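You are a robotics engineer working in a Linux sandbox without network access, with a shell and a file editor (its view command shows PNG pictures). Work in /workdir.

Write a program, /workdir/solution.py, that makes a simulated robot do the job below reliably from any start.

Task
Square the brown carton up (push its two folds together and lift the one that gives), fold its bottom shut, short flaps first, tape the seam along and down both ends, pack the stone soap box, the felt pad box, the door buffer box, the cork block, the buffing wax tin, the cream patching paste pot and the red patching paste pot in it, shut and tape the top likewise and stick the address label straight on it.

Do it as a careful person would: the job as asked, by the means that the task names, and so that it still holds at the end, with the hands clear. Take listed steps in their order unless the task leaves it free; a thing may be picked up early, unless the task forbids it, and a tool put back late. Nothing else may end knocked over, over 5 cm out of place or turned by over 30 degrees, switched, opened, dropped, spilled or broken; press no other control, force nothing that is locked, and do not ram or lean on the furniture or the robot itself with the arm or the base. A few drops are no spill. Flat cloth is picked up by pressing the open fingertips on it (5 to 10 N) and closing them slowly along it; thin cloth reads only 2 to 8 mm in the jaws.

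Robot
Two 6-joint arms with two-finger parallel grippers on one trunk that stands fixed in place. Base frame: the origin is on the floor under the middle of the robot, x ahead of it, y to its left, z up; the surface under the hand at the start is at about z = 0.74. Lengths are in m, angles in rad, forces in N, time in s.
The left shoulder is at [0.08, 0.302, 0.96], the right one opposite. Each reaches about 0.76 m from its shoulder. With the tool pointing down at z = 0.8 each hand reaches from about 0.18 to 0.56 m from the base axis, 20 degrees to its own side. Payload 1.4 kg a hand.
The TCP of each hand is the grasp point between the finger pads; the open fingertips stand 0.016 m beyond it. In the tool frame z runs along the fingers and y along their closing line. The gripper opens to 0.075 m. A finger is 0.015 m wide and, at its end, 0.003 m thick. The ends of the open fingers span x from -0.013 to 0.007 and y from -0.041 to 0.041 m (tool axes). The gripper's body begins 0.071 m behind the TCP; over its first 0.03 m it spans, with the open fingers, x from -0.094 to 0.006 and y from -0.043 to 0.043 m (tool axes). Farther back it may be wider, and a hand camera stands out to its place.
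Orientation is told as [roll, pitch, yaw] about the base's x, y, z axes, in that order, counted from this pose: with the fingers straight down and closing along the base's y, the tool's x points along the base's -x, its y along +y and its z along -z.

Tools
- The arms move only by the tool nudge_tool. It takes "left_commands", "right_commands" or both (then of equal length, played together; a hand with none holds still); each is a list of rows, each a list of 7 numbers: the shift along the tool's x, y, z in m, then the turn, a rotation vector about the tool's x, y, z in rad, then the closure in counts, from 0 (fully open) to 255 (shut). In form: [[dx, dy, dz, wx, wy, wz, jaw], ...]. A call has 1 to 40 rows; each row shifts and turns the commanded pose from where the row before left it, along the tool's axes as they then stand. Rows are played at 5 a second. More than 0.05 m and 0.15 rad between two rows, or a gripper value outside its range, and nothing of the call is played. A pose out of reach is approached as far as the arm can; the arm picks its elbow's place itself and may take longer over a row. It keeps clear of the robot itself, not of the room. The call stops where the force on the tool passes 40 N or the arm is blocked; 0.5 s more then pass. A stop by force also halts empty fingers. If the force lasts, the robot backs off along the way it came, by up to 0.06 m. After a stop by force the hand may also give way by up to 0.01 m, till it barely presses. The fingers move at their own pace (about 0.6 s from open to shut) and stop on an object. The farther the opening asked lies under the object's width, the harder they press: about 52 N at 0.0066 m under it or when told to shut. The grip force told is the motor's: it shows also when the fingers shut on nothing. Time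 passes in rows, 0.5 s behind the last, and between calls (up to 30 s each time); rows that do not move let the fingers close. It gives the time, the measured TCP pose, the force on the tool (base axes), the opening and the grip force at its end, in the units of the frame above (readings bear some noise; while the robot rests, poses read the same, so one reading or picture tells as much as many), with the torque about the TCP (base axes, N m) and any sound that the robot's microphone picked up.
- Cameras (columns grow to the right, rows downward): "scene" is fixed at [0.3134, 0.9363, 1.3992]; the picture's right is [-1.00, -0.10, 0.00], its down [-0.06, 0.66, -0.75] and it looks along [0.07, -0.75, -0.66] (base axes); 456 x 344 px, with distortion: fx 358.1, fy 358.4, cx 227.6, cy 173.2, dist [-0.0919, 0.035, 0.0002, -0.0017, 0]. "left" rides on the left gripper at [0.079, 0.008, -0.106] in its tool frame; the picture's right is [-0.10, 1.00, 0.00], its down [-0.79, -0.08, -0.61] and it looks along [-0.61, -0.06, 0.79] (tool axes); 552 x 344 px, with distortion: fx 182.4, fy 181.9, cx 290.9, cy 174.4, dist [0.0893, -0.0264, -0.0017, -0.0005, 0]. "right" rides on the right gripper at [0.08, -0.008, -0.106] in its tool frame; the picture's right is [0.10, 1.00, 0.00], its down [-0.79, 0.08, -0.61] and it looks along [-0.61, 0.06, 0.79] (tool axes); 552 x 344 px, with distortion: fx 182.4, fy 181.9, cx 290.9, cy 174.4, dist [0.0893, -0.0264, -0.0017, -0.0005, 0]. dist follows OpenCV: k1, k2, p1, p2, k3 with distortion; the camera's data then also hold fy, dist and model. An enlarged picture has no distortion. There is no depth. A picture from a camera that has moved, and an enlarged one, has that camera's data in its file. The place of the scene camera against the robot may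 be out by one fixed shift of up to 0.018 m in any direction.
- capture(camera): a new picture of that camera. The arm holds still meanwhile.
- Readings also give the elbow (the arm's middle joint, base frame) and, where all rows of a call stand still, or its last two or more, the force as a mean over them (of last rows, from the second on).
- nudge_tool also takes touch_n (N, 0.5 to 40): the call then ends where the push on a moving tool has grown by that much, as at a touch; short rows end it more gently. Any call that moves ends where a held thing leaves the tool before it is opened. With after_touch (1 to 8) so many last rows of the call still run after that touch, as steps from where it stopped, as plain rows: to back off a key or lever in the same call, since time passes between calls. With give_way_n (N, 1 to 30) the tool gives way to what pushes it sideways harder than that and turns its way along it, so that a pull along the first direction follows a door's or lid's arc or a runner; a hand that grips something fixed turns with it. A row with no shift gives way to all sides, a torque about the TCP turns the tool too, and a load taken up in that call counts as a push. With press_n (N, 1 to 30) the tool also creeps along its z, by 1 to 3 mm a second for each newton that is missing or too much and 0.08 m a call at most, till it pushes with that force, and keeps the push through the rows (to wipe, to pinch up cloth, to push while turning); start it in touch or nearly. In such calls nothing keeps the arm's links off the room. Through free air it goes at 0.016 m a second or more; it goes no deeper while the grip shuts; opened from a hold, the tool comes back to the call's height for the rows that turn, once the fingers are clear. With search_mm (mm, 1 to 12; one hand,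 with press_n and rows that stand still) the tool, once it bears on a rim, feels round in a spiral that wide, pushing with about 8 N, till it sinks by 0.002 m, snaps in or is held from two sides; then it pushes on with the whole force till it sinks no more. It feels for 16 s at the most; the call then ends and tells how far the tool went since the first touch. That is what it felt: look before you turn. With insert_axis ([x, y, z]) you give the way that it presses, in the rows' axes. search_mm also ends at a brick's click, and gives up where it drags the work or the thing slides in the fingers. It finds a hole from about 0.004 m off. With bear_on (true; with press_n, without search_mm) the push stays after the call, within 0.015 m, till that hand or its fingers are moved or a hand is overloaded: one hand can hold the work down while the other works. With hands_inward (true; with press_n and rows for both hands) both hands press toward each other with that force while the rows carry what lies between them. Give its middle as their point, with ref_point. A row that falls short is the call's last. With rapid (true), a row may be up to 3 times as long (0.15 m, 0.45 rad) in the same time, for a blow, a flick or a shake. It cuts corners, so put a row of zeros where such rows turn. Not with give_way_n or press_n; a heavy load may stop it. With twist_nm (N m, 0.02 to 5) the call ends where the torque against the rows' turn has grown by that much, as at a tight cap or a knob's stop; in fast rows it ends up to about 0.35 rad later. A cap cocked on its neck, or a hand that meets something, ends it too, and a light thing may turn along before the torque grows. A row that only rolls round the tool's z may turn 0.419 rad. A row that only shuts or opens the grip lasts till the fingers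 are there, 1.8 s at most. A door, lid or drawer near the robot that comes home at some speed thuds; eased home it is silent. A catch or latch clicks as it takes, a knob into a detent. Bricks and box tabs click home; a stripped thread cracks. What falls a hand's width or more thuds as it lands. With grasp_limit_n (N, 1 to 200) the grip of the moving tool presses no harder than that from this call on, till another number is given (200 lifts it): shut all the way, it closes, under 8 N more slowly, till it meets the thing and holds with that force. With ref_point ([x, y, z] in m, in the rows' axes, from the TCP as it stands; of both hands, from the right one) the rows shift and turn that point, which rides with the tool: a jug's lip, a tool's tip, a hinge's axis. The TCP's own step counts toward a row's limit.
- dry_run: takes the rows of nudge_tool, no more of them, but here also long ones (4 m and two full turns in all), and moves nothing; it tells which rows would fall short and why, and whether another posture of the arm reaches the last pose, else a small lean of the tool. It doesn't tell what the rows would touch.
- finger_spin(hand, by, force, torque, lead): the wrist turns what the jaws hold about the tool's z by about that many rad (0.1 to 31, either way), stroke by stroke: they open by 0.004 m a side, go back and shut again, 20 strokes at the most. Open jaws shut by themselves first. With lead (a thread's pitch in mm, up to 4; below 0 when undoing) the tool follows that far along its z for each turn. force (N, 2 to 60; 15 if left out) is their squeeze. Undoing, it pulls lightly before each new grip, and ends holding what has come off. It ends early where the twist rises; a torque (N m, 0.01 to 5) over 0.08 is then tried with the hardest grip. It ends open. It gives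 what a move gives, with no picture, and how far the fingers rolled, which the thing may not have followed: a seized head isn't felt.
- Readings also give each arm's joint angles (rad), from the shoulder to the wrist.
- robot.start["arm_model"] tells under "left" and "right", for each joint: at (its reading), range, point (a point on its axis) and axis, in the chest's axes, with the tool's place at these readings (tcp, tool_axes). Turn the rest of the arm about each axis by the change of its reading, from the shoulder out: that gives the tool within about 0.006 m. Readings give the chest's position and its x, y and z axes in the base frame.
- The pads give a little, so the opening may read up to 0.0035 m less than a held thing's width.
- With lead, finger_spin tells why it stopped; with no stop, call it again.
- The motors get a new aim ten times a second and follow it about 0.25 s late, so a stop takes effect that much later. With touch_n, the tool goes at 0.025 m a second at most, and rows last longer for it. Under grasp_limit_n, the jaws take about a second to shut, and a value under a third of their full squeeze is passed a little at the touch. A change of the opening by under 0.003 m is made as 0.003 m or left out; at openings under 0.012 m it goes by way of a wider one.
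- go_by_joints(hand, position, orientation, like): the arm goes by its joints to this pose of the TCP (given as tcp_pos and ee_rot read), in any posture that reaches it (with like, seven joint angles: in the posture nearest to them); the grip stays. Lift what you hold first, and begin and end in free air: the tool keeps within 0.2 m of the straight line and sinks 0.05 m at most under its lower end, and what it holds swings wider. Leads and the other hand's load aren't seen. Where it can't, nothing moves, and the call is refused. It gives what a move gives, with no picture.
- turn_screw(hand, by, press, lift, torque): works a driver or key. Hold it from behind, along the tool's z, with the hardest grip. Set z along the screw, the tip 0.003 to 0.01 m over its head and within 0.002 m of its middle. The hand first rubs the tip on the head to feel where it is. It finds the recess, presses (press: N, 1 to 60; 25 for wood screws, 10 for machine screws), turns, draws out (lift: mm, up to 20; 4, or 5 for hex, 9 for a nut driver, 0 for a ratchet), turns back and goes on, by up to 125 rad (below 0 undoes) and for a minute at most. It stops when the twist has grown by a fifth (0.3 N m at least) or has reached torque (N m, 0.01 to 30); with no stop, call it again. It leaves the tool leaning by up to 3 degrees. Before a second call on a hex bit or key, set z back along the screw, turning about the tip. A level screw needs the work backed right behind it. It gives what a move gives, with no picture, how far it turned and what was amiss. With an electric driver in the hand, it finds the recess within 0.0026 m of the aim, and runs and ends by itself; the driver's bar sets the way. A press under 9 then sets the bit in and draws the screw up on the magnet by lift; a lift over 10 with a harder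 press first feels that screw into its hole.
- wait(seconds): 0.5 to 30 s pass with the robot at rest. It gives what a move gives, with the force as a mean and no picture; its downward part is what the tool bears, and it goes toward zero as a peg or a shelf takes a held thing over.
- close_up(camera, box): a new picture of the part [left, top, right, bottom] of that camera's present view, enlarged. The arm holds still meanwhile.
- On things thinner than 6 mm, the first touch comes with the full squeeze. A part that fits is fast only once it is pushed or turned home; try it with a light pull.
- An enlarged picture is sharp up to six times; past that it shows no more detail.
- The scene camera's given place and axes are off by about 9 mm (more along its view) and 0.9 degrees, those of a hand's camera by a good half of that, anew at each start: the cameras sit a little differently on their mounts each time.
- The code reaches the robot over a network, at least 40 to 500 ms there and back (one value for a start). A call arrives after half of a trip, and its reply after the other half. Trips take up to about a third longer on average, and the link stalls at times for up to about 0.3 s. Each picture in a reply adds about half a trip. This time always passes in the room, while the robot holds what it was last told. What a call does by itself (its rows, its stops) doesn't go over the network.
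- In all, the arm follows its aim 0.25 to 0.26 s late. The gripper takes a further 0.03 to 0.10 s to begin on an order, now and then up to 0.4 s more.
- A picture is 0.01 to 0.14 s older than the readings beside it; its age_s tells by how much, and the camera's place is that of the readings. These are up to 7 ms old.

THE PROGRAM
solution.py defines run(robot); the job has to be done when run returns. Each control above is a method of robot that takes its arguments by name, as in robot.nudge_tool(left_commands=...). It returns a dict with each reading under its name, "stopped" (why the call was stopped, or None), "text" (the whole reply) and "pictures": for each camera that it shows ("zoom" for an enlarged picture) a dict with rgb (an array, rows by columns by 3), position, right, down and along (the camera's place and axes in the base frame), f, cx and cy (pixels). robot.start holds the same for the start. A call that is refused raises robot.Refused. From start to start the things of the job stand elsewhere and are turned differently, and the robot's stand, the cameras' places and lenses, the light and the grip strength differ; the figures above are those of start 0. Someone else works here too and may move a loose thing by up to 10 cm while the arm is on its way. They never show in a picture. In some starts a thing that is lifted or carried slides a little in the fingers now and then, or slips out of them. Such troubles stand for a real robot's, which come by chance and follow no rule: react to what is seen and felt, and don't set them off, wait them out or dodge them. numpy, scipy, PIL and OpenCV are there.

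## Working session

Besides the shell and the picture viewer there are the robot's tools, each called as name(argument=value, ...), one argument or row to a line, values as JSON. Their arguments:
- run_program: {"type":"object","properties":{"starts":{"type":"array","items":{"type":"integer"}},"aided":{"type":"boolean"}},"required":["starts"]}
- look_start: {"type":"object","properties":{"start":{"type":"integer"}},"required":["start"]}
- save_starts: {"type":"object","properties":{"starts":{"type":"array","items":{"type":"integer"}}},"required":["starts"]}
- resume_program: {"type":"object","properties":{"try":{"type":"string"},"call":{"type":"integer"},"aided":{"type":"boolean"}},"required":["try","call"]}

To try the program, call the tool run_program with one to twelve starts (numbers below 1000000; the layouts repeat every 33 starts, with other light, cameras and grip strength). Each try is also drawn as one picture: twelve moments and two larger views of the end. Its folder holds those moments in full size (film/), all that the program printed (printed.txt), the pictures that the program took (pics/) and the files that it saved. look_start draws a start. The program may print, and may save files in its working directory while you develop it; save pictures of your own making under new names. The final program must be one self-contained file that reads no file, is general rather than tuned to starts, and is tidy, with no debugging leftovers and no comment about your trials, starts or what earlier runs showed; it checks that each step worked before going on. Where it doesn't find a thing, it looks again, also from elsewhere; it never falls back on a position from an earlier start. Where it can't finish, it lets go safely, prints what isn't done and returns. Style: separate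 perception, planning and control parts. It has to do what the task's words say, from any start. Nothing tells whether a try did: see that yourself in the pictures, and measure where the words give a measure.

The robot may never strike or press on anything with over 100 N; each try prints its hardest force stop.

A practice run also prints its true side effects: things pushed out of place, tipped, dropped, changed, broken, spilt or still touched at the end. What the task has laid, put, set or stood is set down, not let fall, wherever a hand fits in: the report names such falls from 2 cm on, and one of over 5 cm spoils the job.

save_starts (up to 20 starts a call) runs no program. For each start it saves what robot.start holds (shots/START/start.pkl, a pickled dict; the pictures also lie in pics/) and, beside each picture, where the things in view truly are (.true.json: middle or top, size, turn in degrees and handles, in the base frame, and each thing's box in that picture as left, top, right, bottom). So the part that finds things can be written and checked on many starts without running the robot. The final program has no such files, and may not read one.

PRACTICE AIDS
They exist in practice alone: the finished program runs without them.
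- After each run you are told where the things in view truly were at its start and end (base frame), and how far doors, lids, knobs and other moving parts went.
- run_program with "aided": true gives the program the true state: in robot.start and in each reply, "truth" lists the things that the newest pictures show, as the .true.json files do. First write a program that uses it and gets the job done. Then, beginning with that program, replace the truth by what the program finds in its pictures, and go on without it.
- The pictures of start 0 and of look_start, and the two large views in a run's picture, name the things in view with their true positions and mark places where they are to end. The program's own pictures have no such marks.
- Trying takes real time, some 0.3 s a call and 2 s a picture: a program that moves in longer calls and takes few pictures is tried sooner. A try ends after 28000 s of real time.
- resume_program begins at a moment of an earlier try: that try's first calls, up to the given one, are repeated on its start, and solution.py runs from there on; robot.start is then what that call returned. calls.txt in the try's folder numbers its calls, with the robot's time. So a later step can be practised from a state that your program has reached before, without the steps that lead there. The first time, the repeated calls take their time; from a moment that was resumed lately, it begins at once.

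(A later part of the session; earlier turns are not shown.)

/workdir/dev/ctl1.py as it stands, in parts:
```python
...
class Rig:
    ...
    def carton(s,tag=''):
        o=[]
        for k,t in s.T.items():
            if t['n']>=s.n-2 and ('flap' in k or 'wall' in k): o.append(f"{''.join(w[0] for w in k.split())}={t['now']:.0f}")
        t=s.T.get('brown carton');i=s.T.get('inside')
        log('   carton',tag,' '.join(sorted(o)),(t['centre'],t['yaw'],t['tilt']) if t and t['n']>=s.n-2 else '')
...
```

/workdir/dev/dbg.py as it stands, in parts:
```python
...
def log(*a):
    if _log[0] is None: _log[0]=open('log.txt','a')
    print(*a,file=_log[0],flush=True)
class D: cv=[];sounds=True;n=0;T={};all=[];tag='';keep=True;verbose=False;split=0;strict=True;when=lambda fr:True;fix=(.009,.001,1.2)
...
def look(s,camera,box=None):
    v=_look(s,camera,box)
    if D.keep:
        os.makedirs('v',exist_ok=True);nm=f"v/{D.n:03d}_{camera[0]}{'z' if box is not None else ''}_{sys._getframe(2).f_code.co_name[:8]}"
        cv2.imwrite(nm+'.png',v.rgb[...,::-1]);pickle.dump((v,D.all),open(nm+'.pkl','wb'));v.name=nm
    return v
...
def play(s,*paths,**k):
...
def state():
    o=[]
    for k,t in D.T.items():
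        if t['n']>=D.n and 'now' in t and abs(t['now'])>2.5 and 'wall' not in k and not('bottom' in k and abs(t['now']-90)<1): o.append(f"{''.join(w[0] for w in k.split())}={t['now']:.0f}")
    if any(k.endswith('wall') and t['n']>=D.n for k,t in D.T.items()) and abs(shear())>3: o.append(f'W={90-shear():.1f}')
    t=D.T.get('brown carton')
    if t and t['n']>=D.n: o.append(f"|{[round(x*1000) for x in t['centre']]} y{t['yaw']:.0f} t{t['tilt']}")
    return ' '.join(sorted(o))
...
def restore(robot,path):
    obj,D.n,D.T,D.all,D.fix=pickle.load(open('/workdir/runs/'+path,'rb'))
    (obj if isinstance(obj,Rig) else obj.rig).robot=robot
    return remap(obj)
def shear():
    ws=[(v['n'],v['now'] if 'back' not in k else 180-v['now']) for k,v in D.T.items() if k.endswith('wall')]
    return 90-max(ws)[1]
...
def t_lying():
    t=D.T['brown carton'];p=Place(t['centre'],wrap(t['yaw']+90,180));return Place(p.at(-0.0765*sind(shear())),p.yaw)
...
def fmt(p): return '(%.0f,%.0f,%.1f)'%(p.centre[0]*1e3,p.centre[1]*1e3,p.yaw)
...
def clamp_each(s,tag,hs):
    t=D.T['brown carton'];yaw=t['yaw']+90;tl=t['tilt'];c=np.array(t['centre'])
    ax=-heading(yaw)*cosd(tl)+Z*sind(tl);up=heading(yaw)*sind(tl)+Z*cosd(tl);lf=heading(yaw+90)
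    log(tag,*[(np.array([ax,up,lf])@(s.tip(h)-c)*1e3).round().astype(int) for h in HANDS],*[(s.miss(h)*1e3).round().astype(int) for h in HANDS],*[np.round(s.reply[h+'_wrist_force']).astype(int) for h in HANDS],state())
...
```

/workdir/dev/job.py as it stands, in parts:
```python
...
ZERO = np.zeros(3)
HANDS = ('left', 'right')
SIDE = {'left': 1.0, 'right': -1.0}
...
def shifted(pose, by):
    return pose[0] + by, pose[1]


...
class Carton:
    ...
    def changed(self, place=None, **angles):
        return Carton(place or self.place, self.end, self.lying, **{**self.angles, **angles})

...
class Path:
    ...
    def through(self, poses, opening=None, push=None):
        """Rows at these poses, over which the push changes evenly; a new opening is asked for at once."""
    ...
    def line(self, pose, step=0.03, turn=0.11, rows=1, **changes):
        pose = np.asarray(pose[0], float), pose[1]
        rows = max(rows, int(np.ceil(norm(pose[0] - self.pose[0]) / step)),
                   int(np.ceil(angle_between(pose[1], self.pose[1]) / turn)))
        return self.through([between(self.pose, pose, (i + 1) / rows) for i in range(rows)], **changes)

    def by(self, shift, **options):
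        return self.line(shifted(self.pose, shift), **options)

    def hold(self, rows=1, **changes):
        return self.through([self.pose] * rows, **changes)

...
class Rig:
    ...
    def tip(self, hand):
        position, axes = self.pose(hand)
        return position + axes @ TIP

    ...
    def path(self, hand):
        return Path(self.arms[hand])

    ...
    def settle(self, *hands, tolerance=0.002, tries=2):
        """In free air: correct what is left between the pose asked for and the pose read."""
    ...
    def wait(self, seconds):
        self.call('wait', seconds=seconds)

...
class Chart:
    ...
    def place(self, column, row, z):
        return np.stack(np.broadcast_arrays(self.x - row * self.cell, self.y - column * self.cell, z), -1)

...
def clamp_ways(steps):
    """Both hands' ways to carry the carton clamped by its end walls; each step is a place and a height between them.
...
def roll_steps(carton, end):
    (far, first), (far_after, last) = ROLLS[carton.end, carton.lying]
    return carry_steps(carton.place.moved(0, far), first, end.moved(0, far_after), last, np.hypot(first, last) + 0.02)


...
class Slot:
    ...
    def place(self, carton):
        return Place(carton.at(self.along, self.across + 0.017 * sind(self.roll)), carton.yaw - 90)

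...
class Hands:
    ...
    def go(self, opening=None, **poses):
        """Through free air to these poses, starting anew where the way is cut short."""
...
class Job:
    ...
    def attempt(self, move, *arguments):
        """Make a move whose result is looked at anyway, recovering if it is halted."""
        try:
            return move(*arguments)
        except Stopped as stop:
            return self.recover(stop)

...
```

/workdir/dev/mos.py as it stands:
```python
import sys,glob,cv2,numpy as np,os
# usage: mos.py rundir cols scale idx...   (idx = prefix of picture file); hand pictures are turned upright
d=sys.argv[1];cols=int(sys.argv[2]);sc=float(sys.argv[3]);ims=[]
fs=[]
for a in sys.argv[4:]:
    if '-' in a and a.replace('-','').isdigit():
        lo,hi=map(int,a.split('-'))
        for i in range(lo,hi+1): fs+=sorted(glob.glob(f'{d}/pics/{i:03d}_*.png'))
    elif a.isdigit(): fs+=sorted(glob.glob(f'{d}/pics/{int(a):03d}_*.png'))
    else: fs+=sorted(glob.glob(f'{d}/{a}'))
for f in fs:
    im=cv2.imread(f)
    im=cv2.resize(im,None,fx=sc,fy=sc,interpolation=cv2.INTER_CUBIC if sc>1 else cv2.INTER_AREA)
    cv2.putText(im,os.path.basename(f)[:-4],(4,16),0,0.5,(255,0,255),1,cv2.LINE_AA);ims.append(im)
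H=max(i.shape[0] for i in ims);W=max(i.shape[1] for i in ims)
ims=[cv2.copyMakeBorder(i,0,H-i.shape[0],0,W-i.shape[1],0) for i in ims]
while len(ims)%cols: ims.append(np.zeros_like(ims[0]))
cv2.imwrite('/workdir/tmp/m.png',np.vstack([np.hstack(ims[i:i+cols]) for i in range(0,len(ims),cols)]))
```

```bash
cd /workdir; cat dev/dbg.py; cat solution.py
```

```text
import time,pickle,os,sys,json,traceback
import job
from job import *
np.set_printoptions(precision=4,suppress=True,linewidth=200)
_log=[None]
def log(*a):
    if _log[0] is None: _log[0]=open('log.txt','a')
    print(*a,file=_log[0],flush=True)
class D: cv=[];sounds=True;n=0;T={};all=[];tag='';keep=True;verbose=False;split=0;strict=True;when=lambda fr:True;fix=(.009,.001,1.2)
_call=Rig.call;_look=Rig.look;_play=Rig.play
def note(r):
    for t in r.get('truth',[]):
        t=dict(t)
        for k in ('centre','top'):
            if k in t: t[k]=(about_z(rad(D.fix[2]))@t[k]+[D.fix[0],D.fix[1],0]).round(4).tolist()
        if 'yaw' in t: t['yaw']+=D.fix[2]
        D.T[t['name'].replace('brown carton ','')]=dict(t,n=D.n)
    if 'truth' in r: D.all=r['truth']
def call(s,tool,**k):
    r=_call(s,tool,**k);D.n+=1;note(r)
    for l in r.get('text','').split('\n'):
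        if l and ':' not in l[:45] and 'joints allow' not in l and tool not in('capture','close_up'): log(f'    #{D.n} NOTE',l)
    if r.get('heard') and D.sounds and set(str(r['heard']).replace(',','').split())-{'rip'}: log(f'    #{D.n} heard',r['heard'])
    return r
def look(s,camera,box=None):
    v=_look(s,camera,box)
    if D.keep:
        os.makedirs('v',exist_ok=True);nm=f"v/{D.n:03d}_{camera[0]}{'z' if box is not None else ''}_{sys._getframe(2).f_code.co_name[:8]}"
        cv2.imwrite(nm+'.png',v.rgb[...,::-1]);pickle.dump((v,D.all),open(nm+'.pkl','wb'));v.name=nm
    return v
def caller():
    fr=sys._getframe(2)
    while fr.f_code.co_name in('each','go','attempt','<listcomp>','settle','<lambda>'): fr=fr.f_back
    return fr
def play(s,*paths,**k):
    fr=caller();tag=fr.f_code.co_name
    for p in paths:
        m=min(reach_margin(p.hand,r[0]) for r in p.rows)
        if m<0: log('  !! margin',tag,fr.f_lineno,p.hand,round(m,2),[np.degrees(solve_arm(p.hand,r[0])[0]).round() for r in p.rows if reach_margin(p.hand,r[0])==m][0])
    n=max(len(p.rows) for p in paths)
    if D.split and n>2*D.split and D.verbose and tag in D.verbose and D.when(fr) and sys._getframe(1).f_code.co_name!='go':
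        import copy
        for i in range(0,n,D.split):
            qs=[copy.copy(p) for p in paths]
            for q in qs: q.rows=q.rows[i:i+D.split] or q.rows[-1:]
            _play(s,*qs,**k)
            if tag=='roll':
                L=fr.f_locals;p,R=s.pose('right');q=p+R@on_gun(*ROLLER_AT)-L['carton'].centre
                log('   roller %.0f %.0f %.0f'%(q@L['carton'].left*1e3,q@L['carton'].far*1e3,(q[2]+BENCH-L['top'])*1e3),s.reply.get('heard'),np.round(s.reply['right_wrist_force']))
            else: D.each(s,f' .{i+D.split}',[p.hand for p in paths])
        return
    try: _play(s,*paths,**k)
    except Stopped as e:
        log(f'  STOP #{D.n} {tag}:{fr.f_lineno}',str(e)[:150]);show(s,'   ',[p.hand for p in paths]);raise
    if tag=='push_folds':
        L=fr.f_locals
        if 'at_fold' not in L: D.pf=['z%.1f'%(s.miss('right')[2]*1e3)]
        elif s.arms['right'].push.any(): D.pf.append('%s s%.0f'%((s.miss('right')*1e3).round().astype(int),L['span']()*1e3))
    if tag=='roll' and 'top' in fr.f_locals:
        L=fr.f_locals;p,R=s.pose('right');q=p+R@on_gun(*ROLLER_AT)-L['carton'].centre
        tag='roll %.0f %.0f %.0f'%(q@L['carton'].left*1e3,q@L['carton'].far*1e3,(q[2]+BENCH-L['top'])*1e3)
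    if D.verbose is True or D.verbose and tag.split()[0] in D.verbose and D.when(fr): show(s,tag,[p.hand for p in paths],True)
D.each=lambda *a:show(*a)
Rig.call=call;Rig.look=look;Rig.play=play
def state():
    o=[]
    for k,t in D.T.items():
        if t['n']>=D.n and 'now' in t and abs(t['now'])>2.5 and 'wall' not in k and not('bottom' in k and abs(t['now']-90)<1): o.append(f"{''.join(w[0] for w in k.split())}={t['now']:.0f}")
    if any(k.endswith('wall') and t['n']>=D.n for k,t in D.T.items()) and abs(shear())>3: o.append(f'W={90-shear():.1f}')
    t=D.T.get('brown carton')
    if t and t['n']>=D.n: o.append(f"|{[round(x*1000) for x in t['centre']]} y{t['yaw']:.0f} t{t['tilt']}")
    return ' '.join(sorted(o))
def show(g,tag='',hands=HANDS,st=True):
    o=f"#{D.n} t={g.reply['clock']:.0f} {tag}"
    for h in hands:
        p,R=g.pose(h)
        o+=f" {h[0].upper()}{(p*1000).round().astype(int).tolist()} e{(g.miss(h)*1000).round().astype(int).tolist()} F{np.round(g.reply[h+'_wrist_force']).astype(int).tolist()} w{g.width(h)*1000:.0f}"
    log((o+(' '+state() if st else '')).replace(', ',','))
def ckpt(obj,name):
    g=obj if isinstance(obj,Rig) else obj.rig
    rb,rp=g.robot,g.reply;g.robot=None;g.reply={k:v for k,v in rp.items() if k!='pictures'}
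    pickle.dump((obj,D.n,D.T,D.all,D.fix),open(f'ck_{name}.pkl','wb'));g.robot,g.reply=rb,rp
    log('CKPT',name,'call',D.n,'t',rp['clock'])
def restore(robot,path):
    obj,D.n,D.T,D.all,D.fix=pickle.load(open('/workdir/runs/'+path,'rb'))
    (obj if isinstance(obj,Rig) else obj.rig).robot=robot
    return remap(obj)
def shear():
    ws=[(v['n'],v['now'] if 'back' not in k else 180-v['now']) for k,v in D.T.items() if k.endswith('wall')]
    return 90-max(ws)[1]
def t_flat():
    t=D.T['brown carton'];return Place(t['centre'],t['yaw']+90)
def t_lying():
    t=D.T['brown carton'];p=Place(t['centre'],wrap(t['yaw']+90,180));return Place(p.at(-0.0765*sind(shear())),p.yaw)
def t_stand():
    t=D.T['brown carton'];sh=shear();a=wrap(t['yaw']+90,180);fr=np.array(t['centre']);i=np.array(D.T['inside']['top'])
    s=np.sign((i-fr)@heading(a));return Place(fr+s*0.0765*heading(a-sh),a-sh/2)
def t_gun():
    t=D.T['red tape gun'];p=Place(t['centre'],t['yaw']);return Place(p.at(0.008,0.033),p.yaw)
def zoom(g,point,half,cam='scene'):
    v=g.lenses[cam] if cam=='scene' else g.look(cam)
    u=v.project(np.array(point,float));r=half*v.lens[0,0]/norm(point-v.position);H,W=v.rgb.shape[:2]
    return g.look(cam,[max(0,u[0]-r*1.3),max(0,u[1]-r),min(W,u[0]+r*1.3),min(H,u[1]+r)])
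def edge(c,d): return Place(c.at(0,d),c.yaw)
def t_up():
    t=D.T['brown carton'];a=t['yaw']+90
    return Place(np.array(t['centre'])-.0765*heading(a-shear()*0),a)
def fmt(p): return '(%.0f,%.0f,%.1f)'%(p.centre[0]*1e3,p.centre[1]*1e3,p.yaw)
def tplace(t): return Place(about_z(rad(D.fix[2]))@t['centre']+[D.fix[0],D.fix[1],0],t['yaw']+D.fix[2]+90*(t['size'][0]<t['size'][1]))
def t_inside(c):
    o=[]
    for t in D.all:
        if any(w in t['name'] for w in('box','pot','tin','cork')):
            p=about_z(rad(D.fix[2]))@t['centre']+[D.fix[0],D.fix[1],0]-c.centre
            if norm(p[:2])<.13: o.append('%s(%.0f,%.0f,%.0f y%.0f t%d)'%(t['name'][:4],p@c.left*1e3,p@c.far*1e3,(p[2]-t['size'][2]/2)*1e3,wrap(t['yaw']+D.fix[2]-c.yaw-90*(t['size'][0]>=t['size'][1]),180),t['tilt']))
    return ' '.join(o)
def align(j):
    "rigid shift from truth to the robot's frame, from the goods as found"
    a,b=[],[]
    for g in GOODS[:5]:
        if g.name in D.T: a.append(D.T[g.name]['centre']);b.append(j.places[g].centre)
    if 'red tape gun' in D.T: a.append(t_gun().centre);b.append(j.places['gun'].centre)
    if len(a)<3: return
    a,b=np.array(a)[:,:2],np.array(b)[:,:2];ca,cb=a.mean(0),b.mean(0);H=(a-ca).T@(b-cb);th=np.arctan2(H[0,1]-H[1,0],H[0,0]+H[1,1])
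    R=about_z(th)[:2,:2];sh=cb-R@ca;D.fix=(*sh,np.degrees(th));D.T={}
    log('fix',np.round(D.fix,4),'res',(np.linalg.norm(a@R.T+sh-b,axis=1)*1e3).round())
def wrapm(cls,name,before=None,after=None):
    f=getattr(cls,name)
    def w(s,*a,**k):
        if before: before(s,*a,**k)
        r=f(s,*a,**k)
        if after: after(s,r,*a,**k)
        return r
    w.__name__=name;setattr(cls,name,w)
def t_carton(c):
    try:
        t=D.T['brown carton']
        if t['n']<D.n-1: return '?'
        if c.lying: p=Place(t['centre'],c.place.yaw+wrap(t['yaw']+90-c.place.yaw,180));q=p.centre-c.place.centre
        else:
            a=c.place.yaw+wrap(t['yaw']+90-c.place.yaw,180);q=np.array(t['centre'])-c.place.centre;s=np.sign(q@c.place.far);p=Place(t['centre'],a);q=q-s*.0765*p.far
        return 'err(%.0f,%.0f,%.1f)'%(q@c.place.left*1e3,q@c.place.far*1e3,p.yaw-c.place.yaw)
    except Exception as e: return repr(e)
_fc=job.fit_carton
def fc(carton,sights,*a):
    c,f=_fc(carton,sights,*a);D.fits.append(f'{f.score:.2f}/e{f.edges:.2f}/v{f.in_view:.2f}')
    if D.keep and hasattr(sights[0].view,'name'): pickle.dump((carton,a,c,[x.view.name for x in sights],[x.bench_tone for x in sights],D.T,D.fix),open(f'v/fit_{D.n:03d}_{len(D.fits)}.pk','wb'))
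    return c,f
D.fits=[];job.fit_carton=fc
def after_see(j,r,*a,**k):
    c=j.carton
    log(f"#{D.n} t={j.rig.reply['clock']:.0f} see<{sys._getframe(2).f_code.co_name}",c.end,'lying'*c.lying,fmt(c.place),' '.join(f'{k[0]}{v:.0f}' for k,v in c.angles.items() if v),*D.fits,t_carton(c),state());D.fits=[]
wrapm(Job,'see_carton',None,after_see)
_fit=job.fit;_fn=job.fit_near
def report(f):
    fr=sys._getframe(2);n=fr.f_code.co_name;L=fr.f_locals
    if n=='still_there': log(f"#{D.n} still {str(L['thing'])[:9]} {f.score:.2f}/v{f.in_view:.2f}",fmt(f.place),'d%.0f,%.0f z%.0f'%(norm(f.place.centre-L['old'].centre)*1e3,f.place.yaw-L['old'].yaw,f.rise*1e3))
    if n in('in_slot','label_lies'): log(f"#{D.n} {n} {f.score:.2f}/v{f.in_view:.2f}",'d%.0f,%.0f'%(norm(f.place.centre-L['place'].centre)*1e3,f.place.yaw-L['place'].yaw))
    if n=='take_label': log(f"#{D.n} feeder {f.score:.2f} tilt",L['tilt'],'skew',L['skew'])
    return f
job.fit=lambda *a:report(_fit(*a));job.fit_near=lambda *a:report(_fn(*a))
_tc=job.tape_cover
def tc(c,s,side):
    r=_tc(c,s,side);D.cv.append(round(r,2))
    if side==-1: log(f'#{D.n} cover',D.cv);D.cv=[]
    if D.keep: pickle.dump((c,[s.view.name],[s.bench_tone]),open(f'v/cover_{D.n:03d}_{s.view.camera[0]}.pk','wb'))
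    return r
job.tape_cover=tc
wrapm(Job,'search',lambda j,t:log(f'#{D.n} SEARCH',t),lambda j,r,t:log(f'#{D.n}  found',r,fmt(j.places[t]) if t in j.places else 'gone'))
wrapm(Hands,'back_off',lambda h:log(f'#{D.n} back_off'))
wrapm(Hands,'push_folds',None,lambda h,r,f:log(f'#{D.n} push_folds',round(h.fold_rise,4),bool(r),*D.pf,state()))
wrapm(Hands,'lift_good',None,lambda h,r,g,p:log(f'#{D.n} lift',g.good.name[:9],r,'w%.0f'%(h.rig.width('left')*1e3),'turn%d p%d r%d a%d s%d'%(g.turn,g.pitch,g.roll,g.askew,g.shift*1e3)))
wrapm(Hands,'lift_gun',None,lambda h,r,*a:log(f'#{D.n} lift gun',r,'w%.0f'%(h.rig.width('right')*1e3)))
STEPS='survey make_room square_up stand_up fold_shut tape turn_over pack fold_shut tape put_gun_back stick_label'.split()
def steps(robot,first=0,last=99,ck=None):
    "run steps first..last of the job with a checkpoint after each"
    if ck: j=restore(robot,ck)
    else: D.fix=(0,0,0);note(robot.start);j=Job(robot)
    for i,nm in list(enumerate(STEPS))[first:last+1]:
        keep=D.keep;D.keep=keep and i>0
        try: j.carry_out(getattr(j,nm))
        except Exception as e:
            log('FAILED',i,nm,repr(e),''.join(traceback.format_tb(e.__traceback__)[-3:])[-500:] if not isinstance(e,Trouble) else '',*D.fits);D.fits=[];j.rig.look('scene');j.let_go();return j
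        D.keep=keep
        if i==0: align(j);log(*[str(t)[:5]+fmt(p) for t,p in j.places.items()],'bench',fmt(j.bench))
        if nm=='pack': log(t_inside(j.carton.place))
        ckpt(j,f'{i:02d}')
    if last>=11: j.let_go()
    return j
def clamp_each(s,tag,hs):
    t=D.T['brown carton'];yaw=t['yaw']+90;tl=t['tilt'];c=np.array(t['centre'])
    ax=-heading(yaw)*cosd(tl)+Z*sind(tl);up=heading(yaw)*sind(tl)+Z*cosd(tl);lf=heading(yaw+90)
    log(tag,*[(np.array([ax,up,lf])@(s.tip(h)-c)*1e3).round().astype(int) for h in HANDS],*[(s.miss(h)*1e3).round().astype(int) for h in HANDS],*[np.round(s.reply[h+'_wrist_force']).astype(int) for h in HANDS],state())
def remap(j):
    by={g.name:g for g in GOODS}
    for d in(j.places,j.hands.blocks):
        for k in list(d):
            if isinstance(k,Good): d[by[k.name]]=d.pop(k)
    return j
def flap_trace():
    "log each increment of a long flap fold against the true carton"
    def each(s,*paths,**k):
        fr=sys._getframe(1);r=play(s,*paths,**k);M=fr.f_locals;L=fr.f_back.f_locals
        if fr.f_code.co_name=='bend' and 'short' in L and not L['short']:
            keep=D.keep;D.keep=False;s.look('scene');D.keep=keep
            t=D.T['brown carton'];c=L['carton'].place;a=c.yaw+wrap(t['yaw']+90-c.yaw,180);q=np.array(t['centre'])-c.centre
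            p=Place(np.array(t['centre'])-np.sign(q@c.far)*.0765*heading(a),a);rim=RIM[L['carton'].end]
            def rel(h):
                v=s.tip(h)-p.centre;x=.0765-v@p.far*SIDE[h];z=v[2]+BENCH-rim
                return 'r%.0f a%.0f'%(np.hypot(x,z)*1e3,np.degrees(np.arctan2(x,z)))
            log(f'#{D.n}','aim',round(M['target']),'slid %.0f %.0f %.0f'%((p.centre-c.centre)@c.left*1e3,(p.centre-c.centre)@c.far*1e3,p.yaw-c.yaw),
                *[f"{h[0].upper()} {rel(h)} e{L['flaps'][h].effort:.2f}" for h in HANDS],*[x for x in state().split('|')[0].split() if x[0] in 'bf'])
        return r
    Rig.play=each
wrapm(Hands,'tug',None,lambda h,r,w:log(f'#{D.n} tug'))
_em=Hands.emptied
def em(h,hand):
    if sys._getframe(1).f_code.co_name=='put_in': log(f'#{D.n} put',(h.rig.miss(hand)*1e3).round().astype(int))
    return _em(h,hand)
Hands.emptied=em
def spoil(end,lag):
    "make the first long flap fold of this end leave one flap behind"
    b=Hands.bend
    def once(h,flaps,lead,slack):
        L=sys._getframe(1).f_locals
        if L['short'] or L['carton'].end!=end: return b(h,flaps,lead,slack)
        Hands.bend=b;log('SPOIL',end,lag);o=HANDS[lag=='left']
        for f in flaps.values(): f.full_turn=58
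        b(h,flaps,lead,slack)
        h.rig.play(h.along(lag,flaps[lag],[50,40,30,20],[.7,.4,.1,0]),h.along(o,flaps[o],[55,55,60,65],[.7,.5,.4,.4]))
        h.rig.play(h.rig.path(o).line(flaps[o].touch(92)[0],rows=8,push=-Z*9));flaps[lag].aimed=20;flaps[o].aimed=92
    Hands.bend=once
def start_no(): return int(re.search(r'start(\d+)',os.getcwd())[1]) if 'start' in os.getcwd() else None
def spoil_raise(at):
    "let go of the walls once at this angle"
    r=Hands.raise_walls
    def once(h,flat,at_fold,first,rest=0):
        Hands.raise_walls=r;rig=h.rig;log('SPOIL raise',at)
        left,right=rig.path('left'),rig.path('right')
        for angle in range(50,at+1,5):
            squeeze=np.interp(angle,[45,60,90],[6,4,2.5]);left.hold(push=-Z*2-flat.left*squeeze);right.through([at_fold(angle)],push=flat.left*squeeze-Z*2)
        rig.play(left.hold(3,push=ZERO).hold(3).by(flat.left*.05+Z*.1),right.hold(1,push=ZERO).by(Z*.04,rows=3))
    Hands.raise_walls=once
def gun_truth(c):
    T={t['name']:t for t in D.all}
    if 'red tape gun' not in T or 'brown carton' not in T: return '?'
    g,t=T['red tape gun'],T['brown carton'];a=c.yaw+wrap(t['yaw']+90-c.yaw,180);far=heading(a);left=heading(a+90)
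    mid=np.array(t['centre']);sg=np.sign((about_z(rad(D.fix[2]))@mid+[D.fix[0],D.fix[1],0]-c.centre)@far);mid=mid-sg*.0765*far
    top=t['centre'][2]+.0505+.0035
    f=lambda p:np.array([(p-mid)@left,p[2]-top]);C,H=f(np.array(g['centre'])),f(np.array(g['handles'][0]))
    d=C-H;tilt=np.degrees(np.arctan2(d[0],-d[1]));o=[]
    for s in (1,):
        tl=tilt+s*10.7;ah=np.array([sind(tl),-cosd(tl)]);lf=np.array([cosd(tl),sind(tl)])*-s
        o.append((tl,(C+.140*ah-.052*lf)*1e3))
    return ' | '.join('tilt %.1f roller %.0f %.0f'%(tl,*r) for tl,r in o)+' across %.0f'%((np.array(g['centre'])-mid)@far*1e3)
def tape_trace():
    p=Rig.play
    def each(s,*paths,**k):
        fr=sys._getframe(1);r=p(s,*paths,**k)
        if fr.f_code.co_name=='roll':
            L=fr.f_locals;pos,R=s.pose('right');q=pos+R@on_gun(*ROLLER_AT)-L['carton'].centre
            if D.tape_look and gun_truth(L['carton'])=='?': kp=D.keep;D.keep=False;s.look('scene');D.keep=kp
            log(f'#{D.n} aim %.0f %.0f p%.0f d%.0f'%(L['stations'][-1][0]*1e3,L['stations'][-1][1]*1e3,*L['stations'][-1][3:]),'read %.0f %.0f %.0f'%(q@L['carton'].left*1e3,(q[2]+BENCH-L['top'])*1e3,q@L['carton'].far*1e3),gun_truth(L['carton']))
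        return r
    Rig.play=each
D.tape_look=True
def fold_each(s,tag,hs):
    kp=D.keep;D.keep=False;s.look('scene');D.keep=kp
    t=D.T['brown carton'];p=Place(t['centre'],wrap(t['yaw']+90,180));W=90-shear()
    fold=p.at(-.112-.15*cosd(W),0,BENCH+CARD/2+.15*sind(W));pos,R=s.pose('right');low=pos+R@(TIP-Y*s.width('right')/2)
    f=lambda v:[round(float(x)*1e3) for x in(v@p.left,v@p.far,v[2])]
    log(f'#{D.n}',tag,'W%.1f'%W,'y%.0f'%(p.centre[1]*1e3),'R',f(low-fold),'L',f(s.tip('left')-p.at(.112)),'pushR',s.arms['right'].push.round(0),'eR',f(s.miss('right')),'eL',f(s.miss('left')))
import sys; sys.path.insert(0,'/workdir/dev')
from dbg import *
def run(robot):
    n=start_no()
    if n==80: spoil_raise(50)
    steps(robot,0,11)
```

```bash
cd /workdir; cat > solution.py <<'E'
import sys; sys.path.insert(0,'/workdir/dev')
from dbg import *
def run(robot):
    D.verbose=('clamp',);D.split=4
    def each(s,tag,hs):
        kp=D.keep;s.look('scene');D.keep=kp
        clamp_each(s,f'#{D.n}'+tag,hs)
    D.each=each
    j=restore(robot,'111_start79/ck_02.pkl')
    log(fmt(j.carton.place),fmt(j.stations.fold),j.board.front)
    j.attempt(j.hands.clamp, roll_steps(j.carton, j.stations.fold))
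    j.rig.look('scene')
E
cat runs/111_start79/printed.txt | head; python3 dev/mos.py runs/111_start79 4 0.6 'film/*.png'
```

```text
(no output)
```

resume_program(
  try="111_start79",
  call=107,
  aided=true,
)

```text
start 79: the program ran to its end; ended at 256 s after 28 calls; force stops 0; side effects: none; picture: runs/112_start79/film.png
truly, at the start (base frame, m): brown carton middle [0.379, 0.023, 0.742], turned -77.0 degrees; stone soap box middle [0.4, 0.335, 0.754], turned 87.0 degrees; brown carton inside top [0.336, 0.013, 0.818], turned -77.0 degrees; felt pad box middle [0.522, 0.237, 0.756], turned -8.0 degrees; door buffer box middle [0.687, 0.338, 0.752], turned 34.0 degrees; cork block middle [0.588, 0.138, 0.753], turned -144.0 degrees; buffing wax tin middle [0.298, 0.325, 0.755], turned -119.0 degrees; patching paste pot middle [0.542, 0.393, 0.76], turned 79.0 degrees; patching paste pot middle [0.386, 0.423, 0.76], turned -157.0 degrees; address label middle [0.383, -0.507, 0.815], turned -63.0 degrees; brown carton front bottom flap middle [0.292, 0.003, 0.742], turned to 0.0 degrees (shut 90.0, open 0.0); brown carton left bottom flap middle [0.288, 0.038, 0.748], turned to 0.0 degrees (shut 90.0, open 0.0); brown carton back bottom flap middle [0.326, -0.143, 0.751], turned to 0.0 degrees (shut 90.0, open 0.0); brown carton left wall middle [0.371, 0.057, 0.748], turned to 2.0 degrees (shut 90.0, open 0.0); brown carton back wall middle [0.413, -0.123, 0.751], turned to 178.0 degrees (shut 90.0, open 0.0); brown carton front top flap middle [0.466, 0.043, 0.742], turned to 0.0 degrees (shut 90.0, open 0.0)
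truly, at the end (base frame, m): brown carton middle [0.415, 0.101, 0.866], turned -121.0 degrees; stone soap box middle [0.4, 0.335, 0.754], turned 87.0 degrees; brown carton inside top [0.481, 0.061, 0.911], turned -121.0 degrees; felt pad box middle [0.469, 0.412, 0.756], turned -20.0 degrees; door buffer box middle [0.687, 0.338, 0.752], turned 34.0 degrees; cork block middle [0.406, 0.491, 0.753], turned -130.0 degrees; buffing wax tin middle [0.298, 0.325, 0.755], turned -119.0 degrees; patching paste pot middle [0.542, 0.393, 0.76], turned 79.0 degrees; patching paste pot middle [0.386, 0.423, 0.76], turned -157.0 degrees; brown carton front bottom flap middle [0.416, 0.101, 0.955], turned to 1.5 degrees (shut 90.0, open 0.0); brown carton right bottom flap middle [0.425, -0.032, 0.951], turned to 0.0 degrees (shut 90.0, open 0.0); brown carton right wall middle [0.425, -0.032, 0.866], turned to 92.1 degrees (shut 90.0, open 0.0); brown carton left bottom flap middle [0.54, 0.159, 0.951], turned to 1.2 degrees (shut 90.0, open 0.0); brown carton back bottom flap middle [0.55, 0.027, 0.955], turned to 0.0 degrees (shut 90.0, open 0.0); brown carton left wall middle [0.541, 0.16, 0.866], turned to 92.1 degrees (shut 90.0, open 0.0); brown carton back wall middle [0.55, 0.027, 0.866], turned to 87.9 degrees (shut 90.0, open 0.0)
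truly, parts that move: brown carton front bottom flap turns from 90 (shut) to 0 (open) degrees: 0 at the start, 0 to 1.7 on the way, 1.5 at the end; brown carton left bottom flap turns from 90 (shut) to 0 (open) degrees: 0 at the start, 0 to 1.2 on the way, 1.2 at the end; brown carton back bottom flap turns from 90 (shut) to 0 (open) degrees: 0 at the start, 0 to 0 on the way, 0 at the end; brown carton left wall turns from 90 (shut) to 0 (open) degrees: 2 at the start, 2 to 135 on the way, 92.1 at the end; brown carton back wall turns from 90 (shut) to 0 (open) degrees: 178 at the start, 45 to 178 on the way, 87.9 at the end; brown carton front top flap turns from 90 (shut) to 0 (open) degrees: 0 at the start, 0 to 0.4 on the way, 0.2 at the end; brown carton back top flap turns from 90 (shut) to 0 (open) degrees: 0 at the start, 0 to 0 on the way, 0 at the end; brown carton left top flap turns from 90 (shut) to 0 (open) degrees: 0 at the start, 0 to 0 on the way, -0 at the end
```

```bash
cd /workdir; cat runs/112_start79/log.txt; python3 dev/mos.py runs/112_start79 4 0.65 'v/*_s_*.png'
```

```text
(448,46,0.6) (420,0,14.0) 0.7115085193970266
#108 t=226 clamp L[411,201,875] e[1,0,-2] F[-6,-2,1] w0 R[415,-111,880] e[2,-1,4] F[-5,-3,-1] w0 |[451,43,742] y-89 t0
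#109 t=228 clamp L[407,184,822] e[-3,-2,-5] F[0,1,2] w0 R[413,-95,829] e[-1,0,2] F[0,-2,3] w0 |[451,43,742] y-89 t0
#110 t=229 clamp L[412,185,824] e[2,-1,-2] F[-2,0,-3] w0 R[414,-96,828] e[1,-1,2] F[-6,-3,0] w0 |[451,43,742] y-89 t0
#111 t=230 clamp L[408,186,822] e[-3,0,-4] F[5,0,-2] w0 |[451,43,742] y-89 t0
#112 t=232 clamp L[406,165,824] e[-5,-6,-3] F[3,8,-2] w0 R[417,-75,832] e[4,6,5] F[-5,-9,1] w0 W=93.5 |[453,42,742] y-88 t0
#114 .4 [ 40  71 120] [  35   76 -105] [-7 -6 -3] [5 6 1] [-1  6 -4] [ 1 -7 -4] W=96.8 |[439, 39, 765] y-88 t10
#116 .8 [ 40  72 121] [  37   76 -104] [-4 -7 -3] [ 2  5 -1] [ 0  7 -5] [ 0 -7 -5] W=97.7 |[421, 36, 792] y-89 t23
#118 .12 [ 44  71 125] [ 38  78 -99] [-4 -7 -3] [ 4  6 -1] [0 7 0] [ 0 -7 -4] W=100.0 |[397, 32, 824] y-90 t41
#120 .16 [ 58 -15  51] [ 80  84 -93] [ -4 -29  10] [-2 32 14] [ 1  0 -4] [ 1  0 -4] W=105.6 |[386, 90, 891] y-124 t100
#122 .20 [92 -7 -7] [  91  115 -124] [  0 -32  17] [-13  34  17] [ 6 -1  2] [-8  0 -3] W=94.3 |[407, 97, 866] y-126 t90
#124 .24 [ 95  -7 -13] [  90  112 -132] [  4 -33  21] [-18  32  15] [5 0 2] [-9 -1 -3] |[409, 90, 866] y-123 t90
#126 .28 [ 79  -6 -12] [  70  112 -131] [  6 -33  25] [-16  33  15] [1 1 3] [-3  0  1] |[410, 88, 866] y-123 t90
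#128 .32 [ 66  -7 -13] [  56  110 -132] [  8 -34  26] [-15  33  16] [0 1 4] [0 2 4] |[413, 88, 866] y-123 t90
#130 .36 [ 45 -25   9] [  44  137 -148] [ 4 -6  6] [-1  4  5] [ 0 -1  2] [-2  1  1] |[413, 88, 866] y-123 t90
#132 .40 [ 61 -44  26] [  65  156 -162] [ 3 -1  1] [2 2 5] [ 0 -1 -3] [ 3  1 -1] |[413, 88, 866] y-123 t90
#134 .44 [102 -48  29] [ 103  158 -166] [ 2 -1  3] [0 2 3] [ 0 -1 -3] [-2  1 -4] |[413, 88, 866] y-123 t90
```

View /workdir/tmp/m.png

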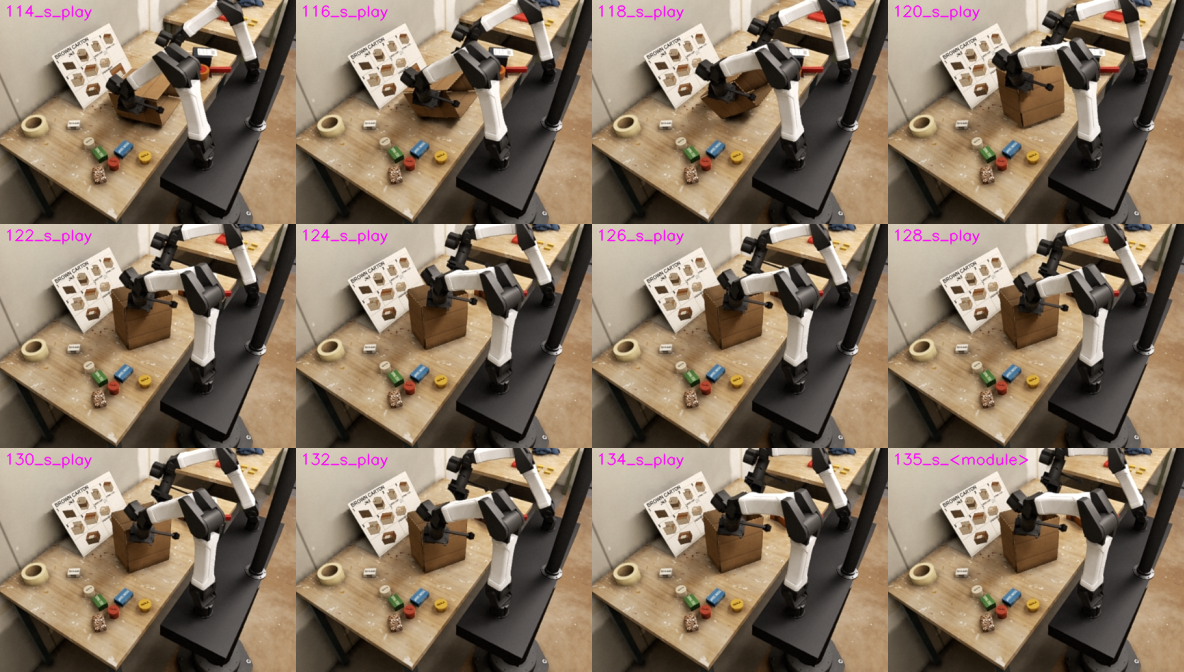

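```bash
cd /workdir; sed -n 60,285p src/20_control.py; grep -h "see<turn" runs/*/log.txt | grep -v "top" | awk '{print}' | grep -o "see<turn bottom.\{0,40\}" | awk '{print $3=="lying"?"lying":"stand", ($4 ~ /^s/)?$4:(($5 ~ /^s/)?$5:"")}' | sort | uniq -c
```

```text
    def on_level(self, pixels, z):
        rays = self.local_rays(pixels) @ self.axes.T
        return self.position + rays * ((z - self.position[2]) / rays[:, 2])[:, None]

    def sample(self, points, image=None, smooth=cv2.INTER_LINEAR):
        """The picture (or an image of its size) at a 2-D array of points of the room; zero outside the view."""
        pixels = self.project(points).astype(np.float32)
        pixels[(points - self.position) @ self.axes[:, 2] < 0.01] = -10
        return cv2.remap(self.rgb if image is None else image, pixels[..., 0], pixels[..., 1], smooth)


class Arm:
    """One arm: how its readings differ from the truth, and what it was last told."""

    def __init__(self, hand, start):
        self.hand = hand
        self.offset = np.zeros(6)
        self.give = rad([0.0, 0.02, 0.17, 0.08, 0.0, 0.12])
        self.play = np.zeros(6)
        self.aim = self.read_pose(start)
        camera = View(start['pictures'][hand], hand)
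        self.mount = self.aim[1].T @ (camera.position - self.aim[0]), self.aim[1].T @ camera.axes
        self.goal = self.aim
        self.lag, self.trim = np.zeros(6), np.zeros(6)
        self.opening = OPEN
        self.push, self.push_point = ZERO, TIP
        self.carried = []

    def read_pose(self, reply):
        axes = Rotation.from_euler('xyz', reply[self.hand + '_ee_rot']).as_matrix() @ DOWN
        return np.array(reply[self.hand + '_tcp_pos'], float), axes

    def read_joints(self, reply):
        return (solve_arm(self.hand, self.read_pose(reply))[0] + np.delete(reply[self.hand + '_joint angles'], 2)) / 2

    def loads(self):
        return [(self.push, self.push_point)] + self.carried

    def bending(self, q, loads):
        """True joint angles less the read ones, the moment on each joint, and the loads' share of the motors' torque."""
        weight, exerted = joint_torques(self.hand, q, loads)
        moment = weight - exerted
        return self.offset + self.give * moment + self.play * np.tanh(moment / 0.05), moment, exerted

    def true_pose(self, q, loads):
        return chain(self.hand, q + self.bending(q, loads)[0])[2]

    def place_camera(self, view):
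        view.tool = position, axes = self.true_pose(view.joints, view.loads)
        view.position, view.axes = position + axes @ self.mount[0], axes @ self.mount[1]

    def row_to(self, pose, opening, push):
        """The nudge_tool row that brings the tool to a true pose, allowing for sag, friction and the loads."""
        self.opening, self.push = opening, push
        q = solve_arm(self.hand, pose)[0]
        self.lag = np.clip(self.lag + (q - solve_arm(self.hand, self.goal)[0]) / 0.003, -1, 1)
        bending, moment, exerted = self.bending(q, self.loads())
        aim = q - bending + self.lag * (FRICTION_LAG + LOAD_LAG * np.abs(moment)) + self.trim + exerted / MOTOR_STIFFNESS
        aim += max(0, LEAST_BEND - aim[2]) * np.array([0, -0.5, 1, -0.5, 0, 0])
        position, axes = chain(self.hand, np.clip(aim, LIMITS[:, 0] + 0.015, LIMITS[:, 1] - 0.015))[2]
        shift, turn = self.aim[1].T @ (position - self.aim[0]), rotvec(self.aim[1].T @ axes)
        part = min(1.0, 0.0495 / (norm(shift) + 1e-9), 0.149 / (norm(turn) + 1e-9))
        shift, turn = shift * part, turn * part
        self.aim = self.aim[0] + self.aim[1] @ shift, self.aim[1] @ turned(turn)
        self.goal = pose
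        return [*map(float, shift), *map(float, turn), int(np.clip(round(255 * (1 - opening / OPEN)), 0, 255))]


def swing_poses(hand, start, goal, step, turn):
    """Through free air: the TCP goes straight while the wrist turns the way that its joints allow."""
    first, last = solve_arm(hand, start)[0], solve_arm(hand, goal)[0]

    def at(part):
        by_joints = chain(hand, first + (last - first) * part)[2]
        straight = start[0] + (goal[0] - start[0]) * part
        for blend in (1.0, 0.66, 0.33):
            found = by_joints[0] + (straight - by_joints[0]) * blend, by_joints[1]
            if reach_margin(hand, found) > 0.04:
                return found
        return by_joints

    marks = [start] + [at(part) for part in np.linspace(0, 1, 13)[1:-1]] + [goal]
    cost = np.cumsum([0] + [max(norm(b[0] - a[0]) / step, angle_between(a[1], b[1]) / turn, 1e-6)
                            for a, b in zip(marks, marks[1:])])
    rows = int(np.ceil(cost[-1]))
    places = np.interp(np.arange(1, rows + 1) / rows * cost[-1], cost, np.arange(len(marks)))
    lower = np.minimum(places.astype(int), len(marks) - 2)
    return [between(marks[i], marks[i + 1], place - i) for i, place in zip(lower, places)]


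class Path:
    """A way for one hand, row by row; each row is (pose, opening, push)."""

    def __init__(self, arm):
        self.hand = arm.hand
        self.pose, self.opening, self.push = arm.goal, arm.opening, arm.push
        self.rows = []

    def row(self, i):
        return self.rows[min(i, len(self.rows) - 1)]

    def through(self, poses, opening=None, push=None):
        """Rows at these poses, over which the push changes evenly; a new opening is asked for at once."""
        first = self.push
        self.opening = self.opening if opening is None else opening
        self.push = first if push is None else np.asarray(push, float)
        for i, pose in enumerate(poses):
            self.rows.append((pose, self.opening, first + (self.push - first) * (i + 1) / len(poses)))
        self.pose = poses[-1]
        return self

    def line(self, pose, step=0.03, turn=0.11, rows=1, **changes):
        pose = np.asarray(pose[0], float), pose[1]
        rows = max(rows, int(np.ceil(norm(pose[0] - self.pose[0]) / step)),
                   int(np.ceil(angle_between(pose[1], self.pose[1]) / turn)))
        return self.through([between(self.pose, pose, (i + 1) / rows) for i in range(rows)], **changes)

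    def by(self, shift, **options):
        return self.line(shifted(self.pose, shift), **options)

    def hold(self, rows=1, **changes):
        return self.through([self.pose] * rows, **changes)

    def swing(self, pose, step=0.04, **changes):
        return self.through(swing_poses(self.hand, self.pose, (np.asarray(pose[0], float), pose[1]), step, 0.135), **changes)


class Rig:
    """The robot, spoken to in true poses."""

    def __init__(self, robot):
        self.robot = robot
        self.reply = robot.start
        self.arms = {hand: Arm(hand, robot.start) for hand in HANDS}
        self.lenses = {camera: View(picture, camera) for camera, picture in robot.start['pictures'].items()}

    def call(self, tool, **arguments):
        reply = getattr(self.robot, tool)(**arguments)
        if 'left_tcp_pos' in reply:
            self.reply = reply
        return reply

    def pose(self, hand):
        arm = self.arms[hand]
        return arm.true_pose(arm.read_joints(self.reply), arm.loads())

    def tip(self, hand):
        position, axes = self.pose(hand)
        return position + axes @ TIP

    def miss(self, hand):
        """Where the fingertips are, less where they are meant to be."""
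        goal = self.arms[hand].goal
        return self.tip(hand) - goal[0] - goal[1] @ TIP

    def width(self, hand):
        return self.reply[hand + '_gripper_width']

    def path(self, hand):
        return Path(self.arms[hand])

    def play(self, *paths, **options):
        """Play the paths together. Raises Stopped where they are cut short."""
        rows = np.arange(max(len(path.rows) for path in paths) + 1)
        while len(rows):
            batch = np.array_split(rows, np.ceil(len(rows) / 40))[0]
            commands = {path.hand + '_commands': [self.arms[path.hand].row_to(*path.row(i)) for i in batch] for path in paths}
            reply = self.call('nudge_tool', **commands, **options)
            reason = reply['stopped'] or next((f'out of reach: {text}' for key, text in reply.items() if 'out of reach' in key), '')
            halt = re.search(r'row (\d+)', reply['stopped'] or '')
            batch = batch[:max(1, int(halt[1]))] if halt else batch
            for path in paths if reason else ():
                self.start_afresh(path.hand, path.row(batch[-1])[1])
            for hand, arm in self.arms.items():
                if self.width(hand) < 0.012 and (arm.carried or f'({hand} hand): the held thing left' in reason):
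                    raise Dropped(hand)
            if reason and 'the held thing left' not in reason:       # that alarm also comes when a thing shifts in the jaws
                raise Stopped(reason)
            rows = rows[len(batch):]

    def start_afresh(self, hand, opening):
        """After a call that was cut short, the robot's aim is where the hand stands."""
        arm = self.arms[hand]
        arm.aim, arm.opening, arm.push = arm.read_pose(self.reply), opening, ZERO
        arm.lag, arm.trim = np.zeros(6), np.zeros(6)
        arm.goal = self.pose(hand)

    def settle(self, *hands, tolerance=0.002, tries=2):
        """In free air: correct what is left between the pose asked for and the pose read."""
        for _ in range(tries):
            off = [hand for hand in hands if norm(self.miss(hand)) > tolerance]
            if not off:
                return
            for hand in off:
                arm = self.arms[hand]
                error = solve_arm(hand, arm.goal)[0] - solve_arm(hand, self.pose(hand))[0]
                large = np.abs(error) > 0.002
                arm.trim = np.clip(arm.trim + 0.8 * error * (large & (np.sign(error) * arm.lag > 0.9)), -0.02, 0.02)
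                arm.lag = np.where(large, np.sign(error), arm.lag)
            try:
                self.play(*[self.path(hand).hold() for hand in off])
            except Stopped as stop:
                if 'blocked' not in str(stop):          # a correction that the arm can't make is left out
                    raise

    def wait(self, seconds):
        self.call('wait', seconds=seconds)

    def look(self, camera, box=None):
        """A new picture, or an enlarged part [left, top, right, bottom] of the camera's view."""
        if box is None:
            view = View(self.call('capture', camera=camera)['pictures'][camera], camera)
        else:
            view = View(self.call('close_up', camera=camera, box=[int(v) for v in box])['pictures']['zoom'], camera)
        return self.placed(view) if camera in HANDS else view

    def placed(self, view):
        """A hand camera's view, given the place that this camera truly has now."""
        hand, other = view.camera, HANDS[view.camera == 'left']
        arm = self.arms[hand]
        view.joints, view.loads, view.opening = arm.read_joints(self.reply), arm.loads(), self.width(hand)
        view.other_arm = arm_balls(other, self.pose(other), hand_hull(self.width(other)))
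        arm.place_camera(view)
        return view


      1 lying 
      1 stand 
      1 stand s-18
      1 stand s10
      4 stand s2
      6 stand s4
      1 stand s6
```

```bash
cd /workdir; cat > solution.py <<'E'
import sys; sys.path.insert(0,'/workdir/dev')
from dbg import *
def run(robot):
    D.keep=False
    j=restore(robot,'111_start79/ck_02.pkl');rig=j.rig;h=j.hands
    for F,dz in ((5,0),(4,0),(6,0),(8,0),(5,.008),(5,-.008),(6,.008),(6,-.008),(5,.014),(5,-.014),(8,-.008),(8,.008)):
        rig.look('scene');c=j.carton.changed(t_lying())
        steps=roll_steps(c,j.stations.fold)[:14];ways=clamp_ways(steps)
        out={hand:c.place.left*SIDE[hand] for hand in HANDS}
        h.go(0,**{hand:shifted(ways[hand][0],out[hand]*0.03+Z*0.05) for hand in HANDS})
        rig.play(*[rig.path(hand).line(shifted(ways[hand][0],out[hand]*0.015)) for hand in HANDS])
        rig.settle(*HANDS)
        bias=ZERO;o=[]
        for k in range(3):
            rig.play(*[rig.path(hand).line(shifted(ways[hand][0],bias*SIDE[hand]),rows=3).hold(4,push=-out[hand]*F) for hand in HANDS])
            d=(rig.tip('right')-rig.tip('left'))[2];o.append(round(d*1e3,1))
            if abs(d-dz)<.002 or k==2: break
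            bias=bias+Z*(d-dz)/2
            rig.play(*[rig.path(hand).hold(2,push=ZERO).line(shifted(ways[hand][0],out[hand]*0.015+bias*SIDE[hand]),rows=3) for hand in HANDS])
        log('F',F,'dz',dz,o);rig.look('scene');clamp_each(rig,'  sq',HANDS)
        rig.play(*[rig.path(hand).through(ways[hand][1:]) for hand in HANDS]);rig.wait(1)
        rig.look('scene');clamp_each(rig,'  up',HANDS)
        rig.play(*[rig.path(hand).through(ways[hand][::-1]).hold(2).hold(3,push=ZERO).by(out[hand]*.018,rows=3) for hand in HANDS])
        rig.look('scene');log('  ',state())
        if D.T['brown carton']['tilt']>5 or abs(shear())>8: break
E
```

```text
(no output)
```

resume_program(
  try="111_start79",
  call=107,
  aided=true,
)

```text
start 79: the program ran to its end; ended at 361 s after 80 calls; force stops 0; side effects: none; picture: runs/113_start79/film.png
truly, at the start (base frame, m): brown carton middle [0.379, 0.023, 0.742], turned -77.0 degrees; stone soap box middle [0.4, 0.335, 0.754], turned 87.0 degrees; brown carton inside top [0.336, 0.013, 0.818], turned -77.0 degrees; felt pad box middle [0.522, 0.237, 0.756], turned -8.0 degrees; door buffer box middle [0.687, 0.338, 0.752], turned 34.0 degrees; cork block middle [0.588, 0.138, 0.753], turned -144.0 degrees; buffing wax tin middle [0.298, 0.325, 0.755], turned -119.0 degrees; patching paste pot middle [0.542, 0.393, 0.76], turned 79.0 degrees; patching paste pot middle [0.386, 0.423, 0.76], turned -157.0 degrees; address label middle [0.383, -0.507, 0.815], turned -63.0 degrees; brown carton front bottom flap middle [0.292, 0.003, 0.742], turned to 0.0 degrees (shut 90.0, open 0.0); brown carton left bottom flap middle [0.288, 0.038, 0.748], turned to 0.0 degrees (shut 90.0, open 0.0);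 brown carton back bottom flap middle [0.326, -0.143, 0.751], turned to 0.0 degrees (shut 90.0, open 0.0); brown carton left wall middle [0.371, 0.057, 0.748], turned to 2.0 degrees (shut 90.0, open 0.0); brown carton back wall middle [0.413, -0.123, 0.751], turned to 178.0 degrees (shut 90.0, open 0.0); brown carton front top flap middle [0.466, 0.043, 0.742], turned to 0.0 degrees (shut 90.0, open 0.0)
truly, at the end (base frame, m): brown carton middle [0.422, 0.065, 0.742], turned -84.0 degrees; stone soap box middle [0.4, 0.335, 0.754], turned 87.0 degrees; brown carton inside top [0.378, 0.06, 0.818], turned -84.0 degrees; felt pad box middle [0.469, 0.412, 0.756], turned -20.0 degrees; door buffer box middle [0.687, 0.338, 0.752], turned 34.0 degrees; cork block middle [0.406, 0.491, 0.753], turned -130.0 degrees; buffing wax tin middle [0.298, 0.325, 0.755], turned -119.0 degrees; patching paste pot middle [0.542, 0.393, 0.76], turned 79.0 degrees; patching paste pot middle [0.386, 0.423, 0.76], turned -157.0 degrees; address label middle [0.383, -0.507, 0.815], turned -63.0 degrees; brown carton right wall middle [0.436, -0.058, 0.817], turned to 80.4 degrees (shut 90.0, open 0.0); brown carton left wall middle [0.412, 0.164, 0.818], turned to 80.4 degrees (shut 90.0, open 0.0); brown carton left bottom flap middle [0.327, 0.155, 0.818], turned to -0.0 degrees (shut 90.0, open 0.0); brown carton right bottom flap middle [0.351, -0.067, 0.817], turned to 0.1 degrees (shut 90.0, open 0.0); brown carton right top flap middle [0.52, -0.049, 0.817], turned to 0.1 degrees (shut 90.0, open 0.0); brown carton left top flap middle [0.496, 0.173, 0.818], turned to -0.0 degrees (shut 90.0, open 0.0)
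truly, parts that move: brown carton front bottom flap turns from 90 (shut) to 0 (open) degrees: 0 at the start, 0 to 0 on the way, 0 at the end; brown carton left bottom flap turns from 90 (shut) to 0 (open) degrees: 0 at the start, 0 to 0 on the way, -0 at the end; brown carton back bottom flap turns from 90 (shut) to 0 (open) degrees: 0 at the start, 0 to 0 on the way, 0 at the end; brown carton left wall turns from 90 (shut) to 0 (open) degrees: 2 at the start, 2 to 92.4 on the way, 80.4 at the end; brown carton back wall turns from 90 (shut) to 0 (open) degrees: 178 at the start, 87.6 to 178 on the way, 87.6 at the end; brown carton front top flap turns from 90 (shut) to 0 (open) degrees: 0 at the start, 0 to 0 on the way, 0 at the end; brown carton right bottom flap turns from 90 (shut) to 0 (open) degrees: -0 at the start, -0 to 0.1 on the way, 0.1 at the end; brown carton right wall turns from 90 (shut) to 0 (open) degrees: 92.4 at the start, 79.7 to 92.4 on the way, 80.4 at the end
```

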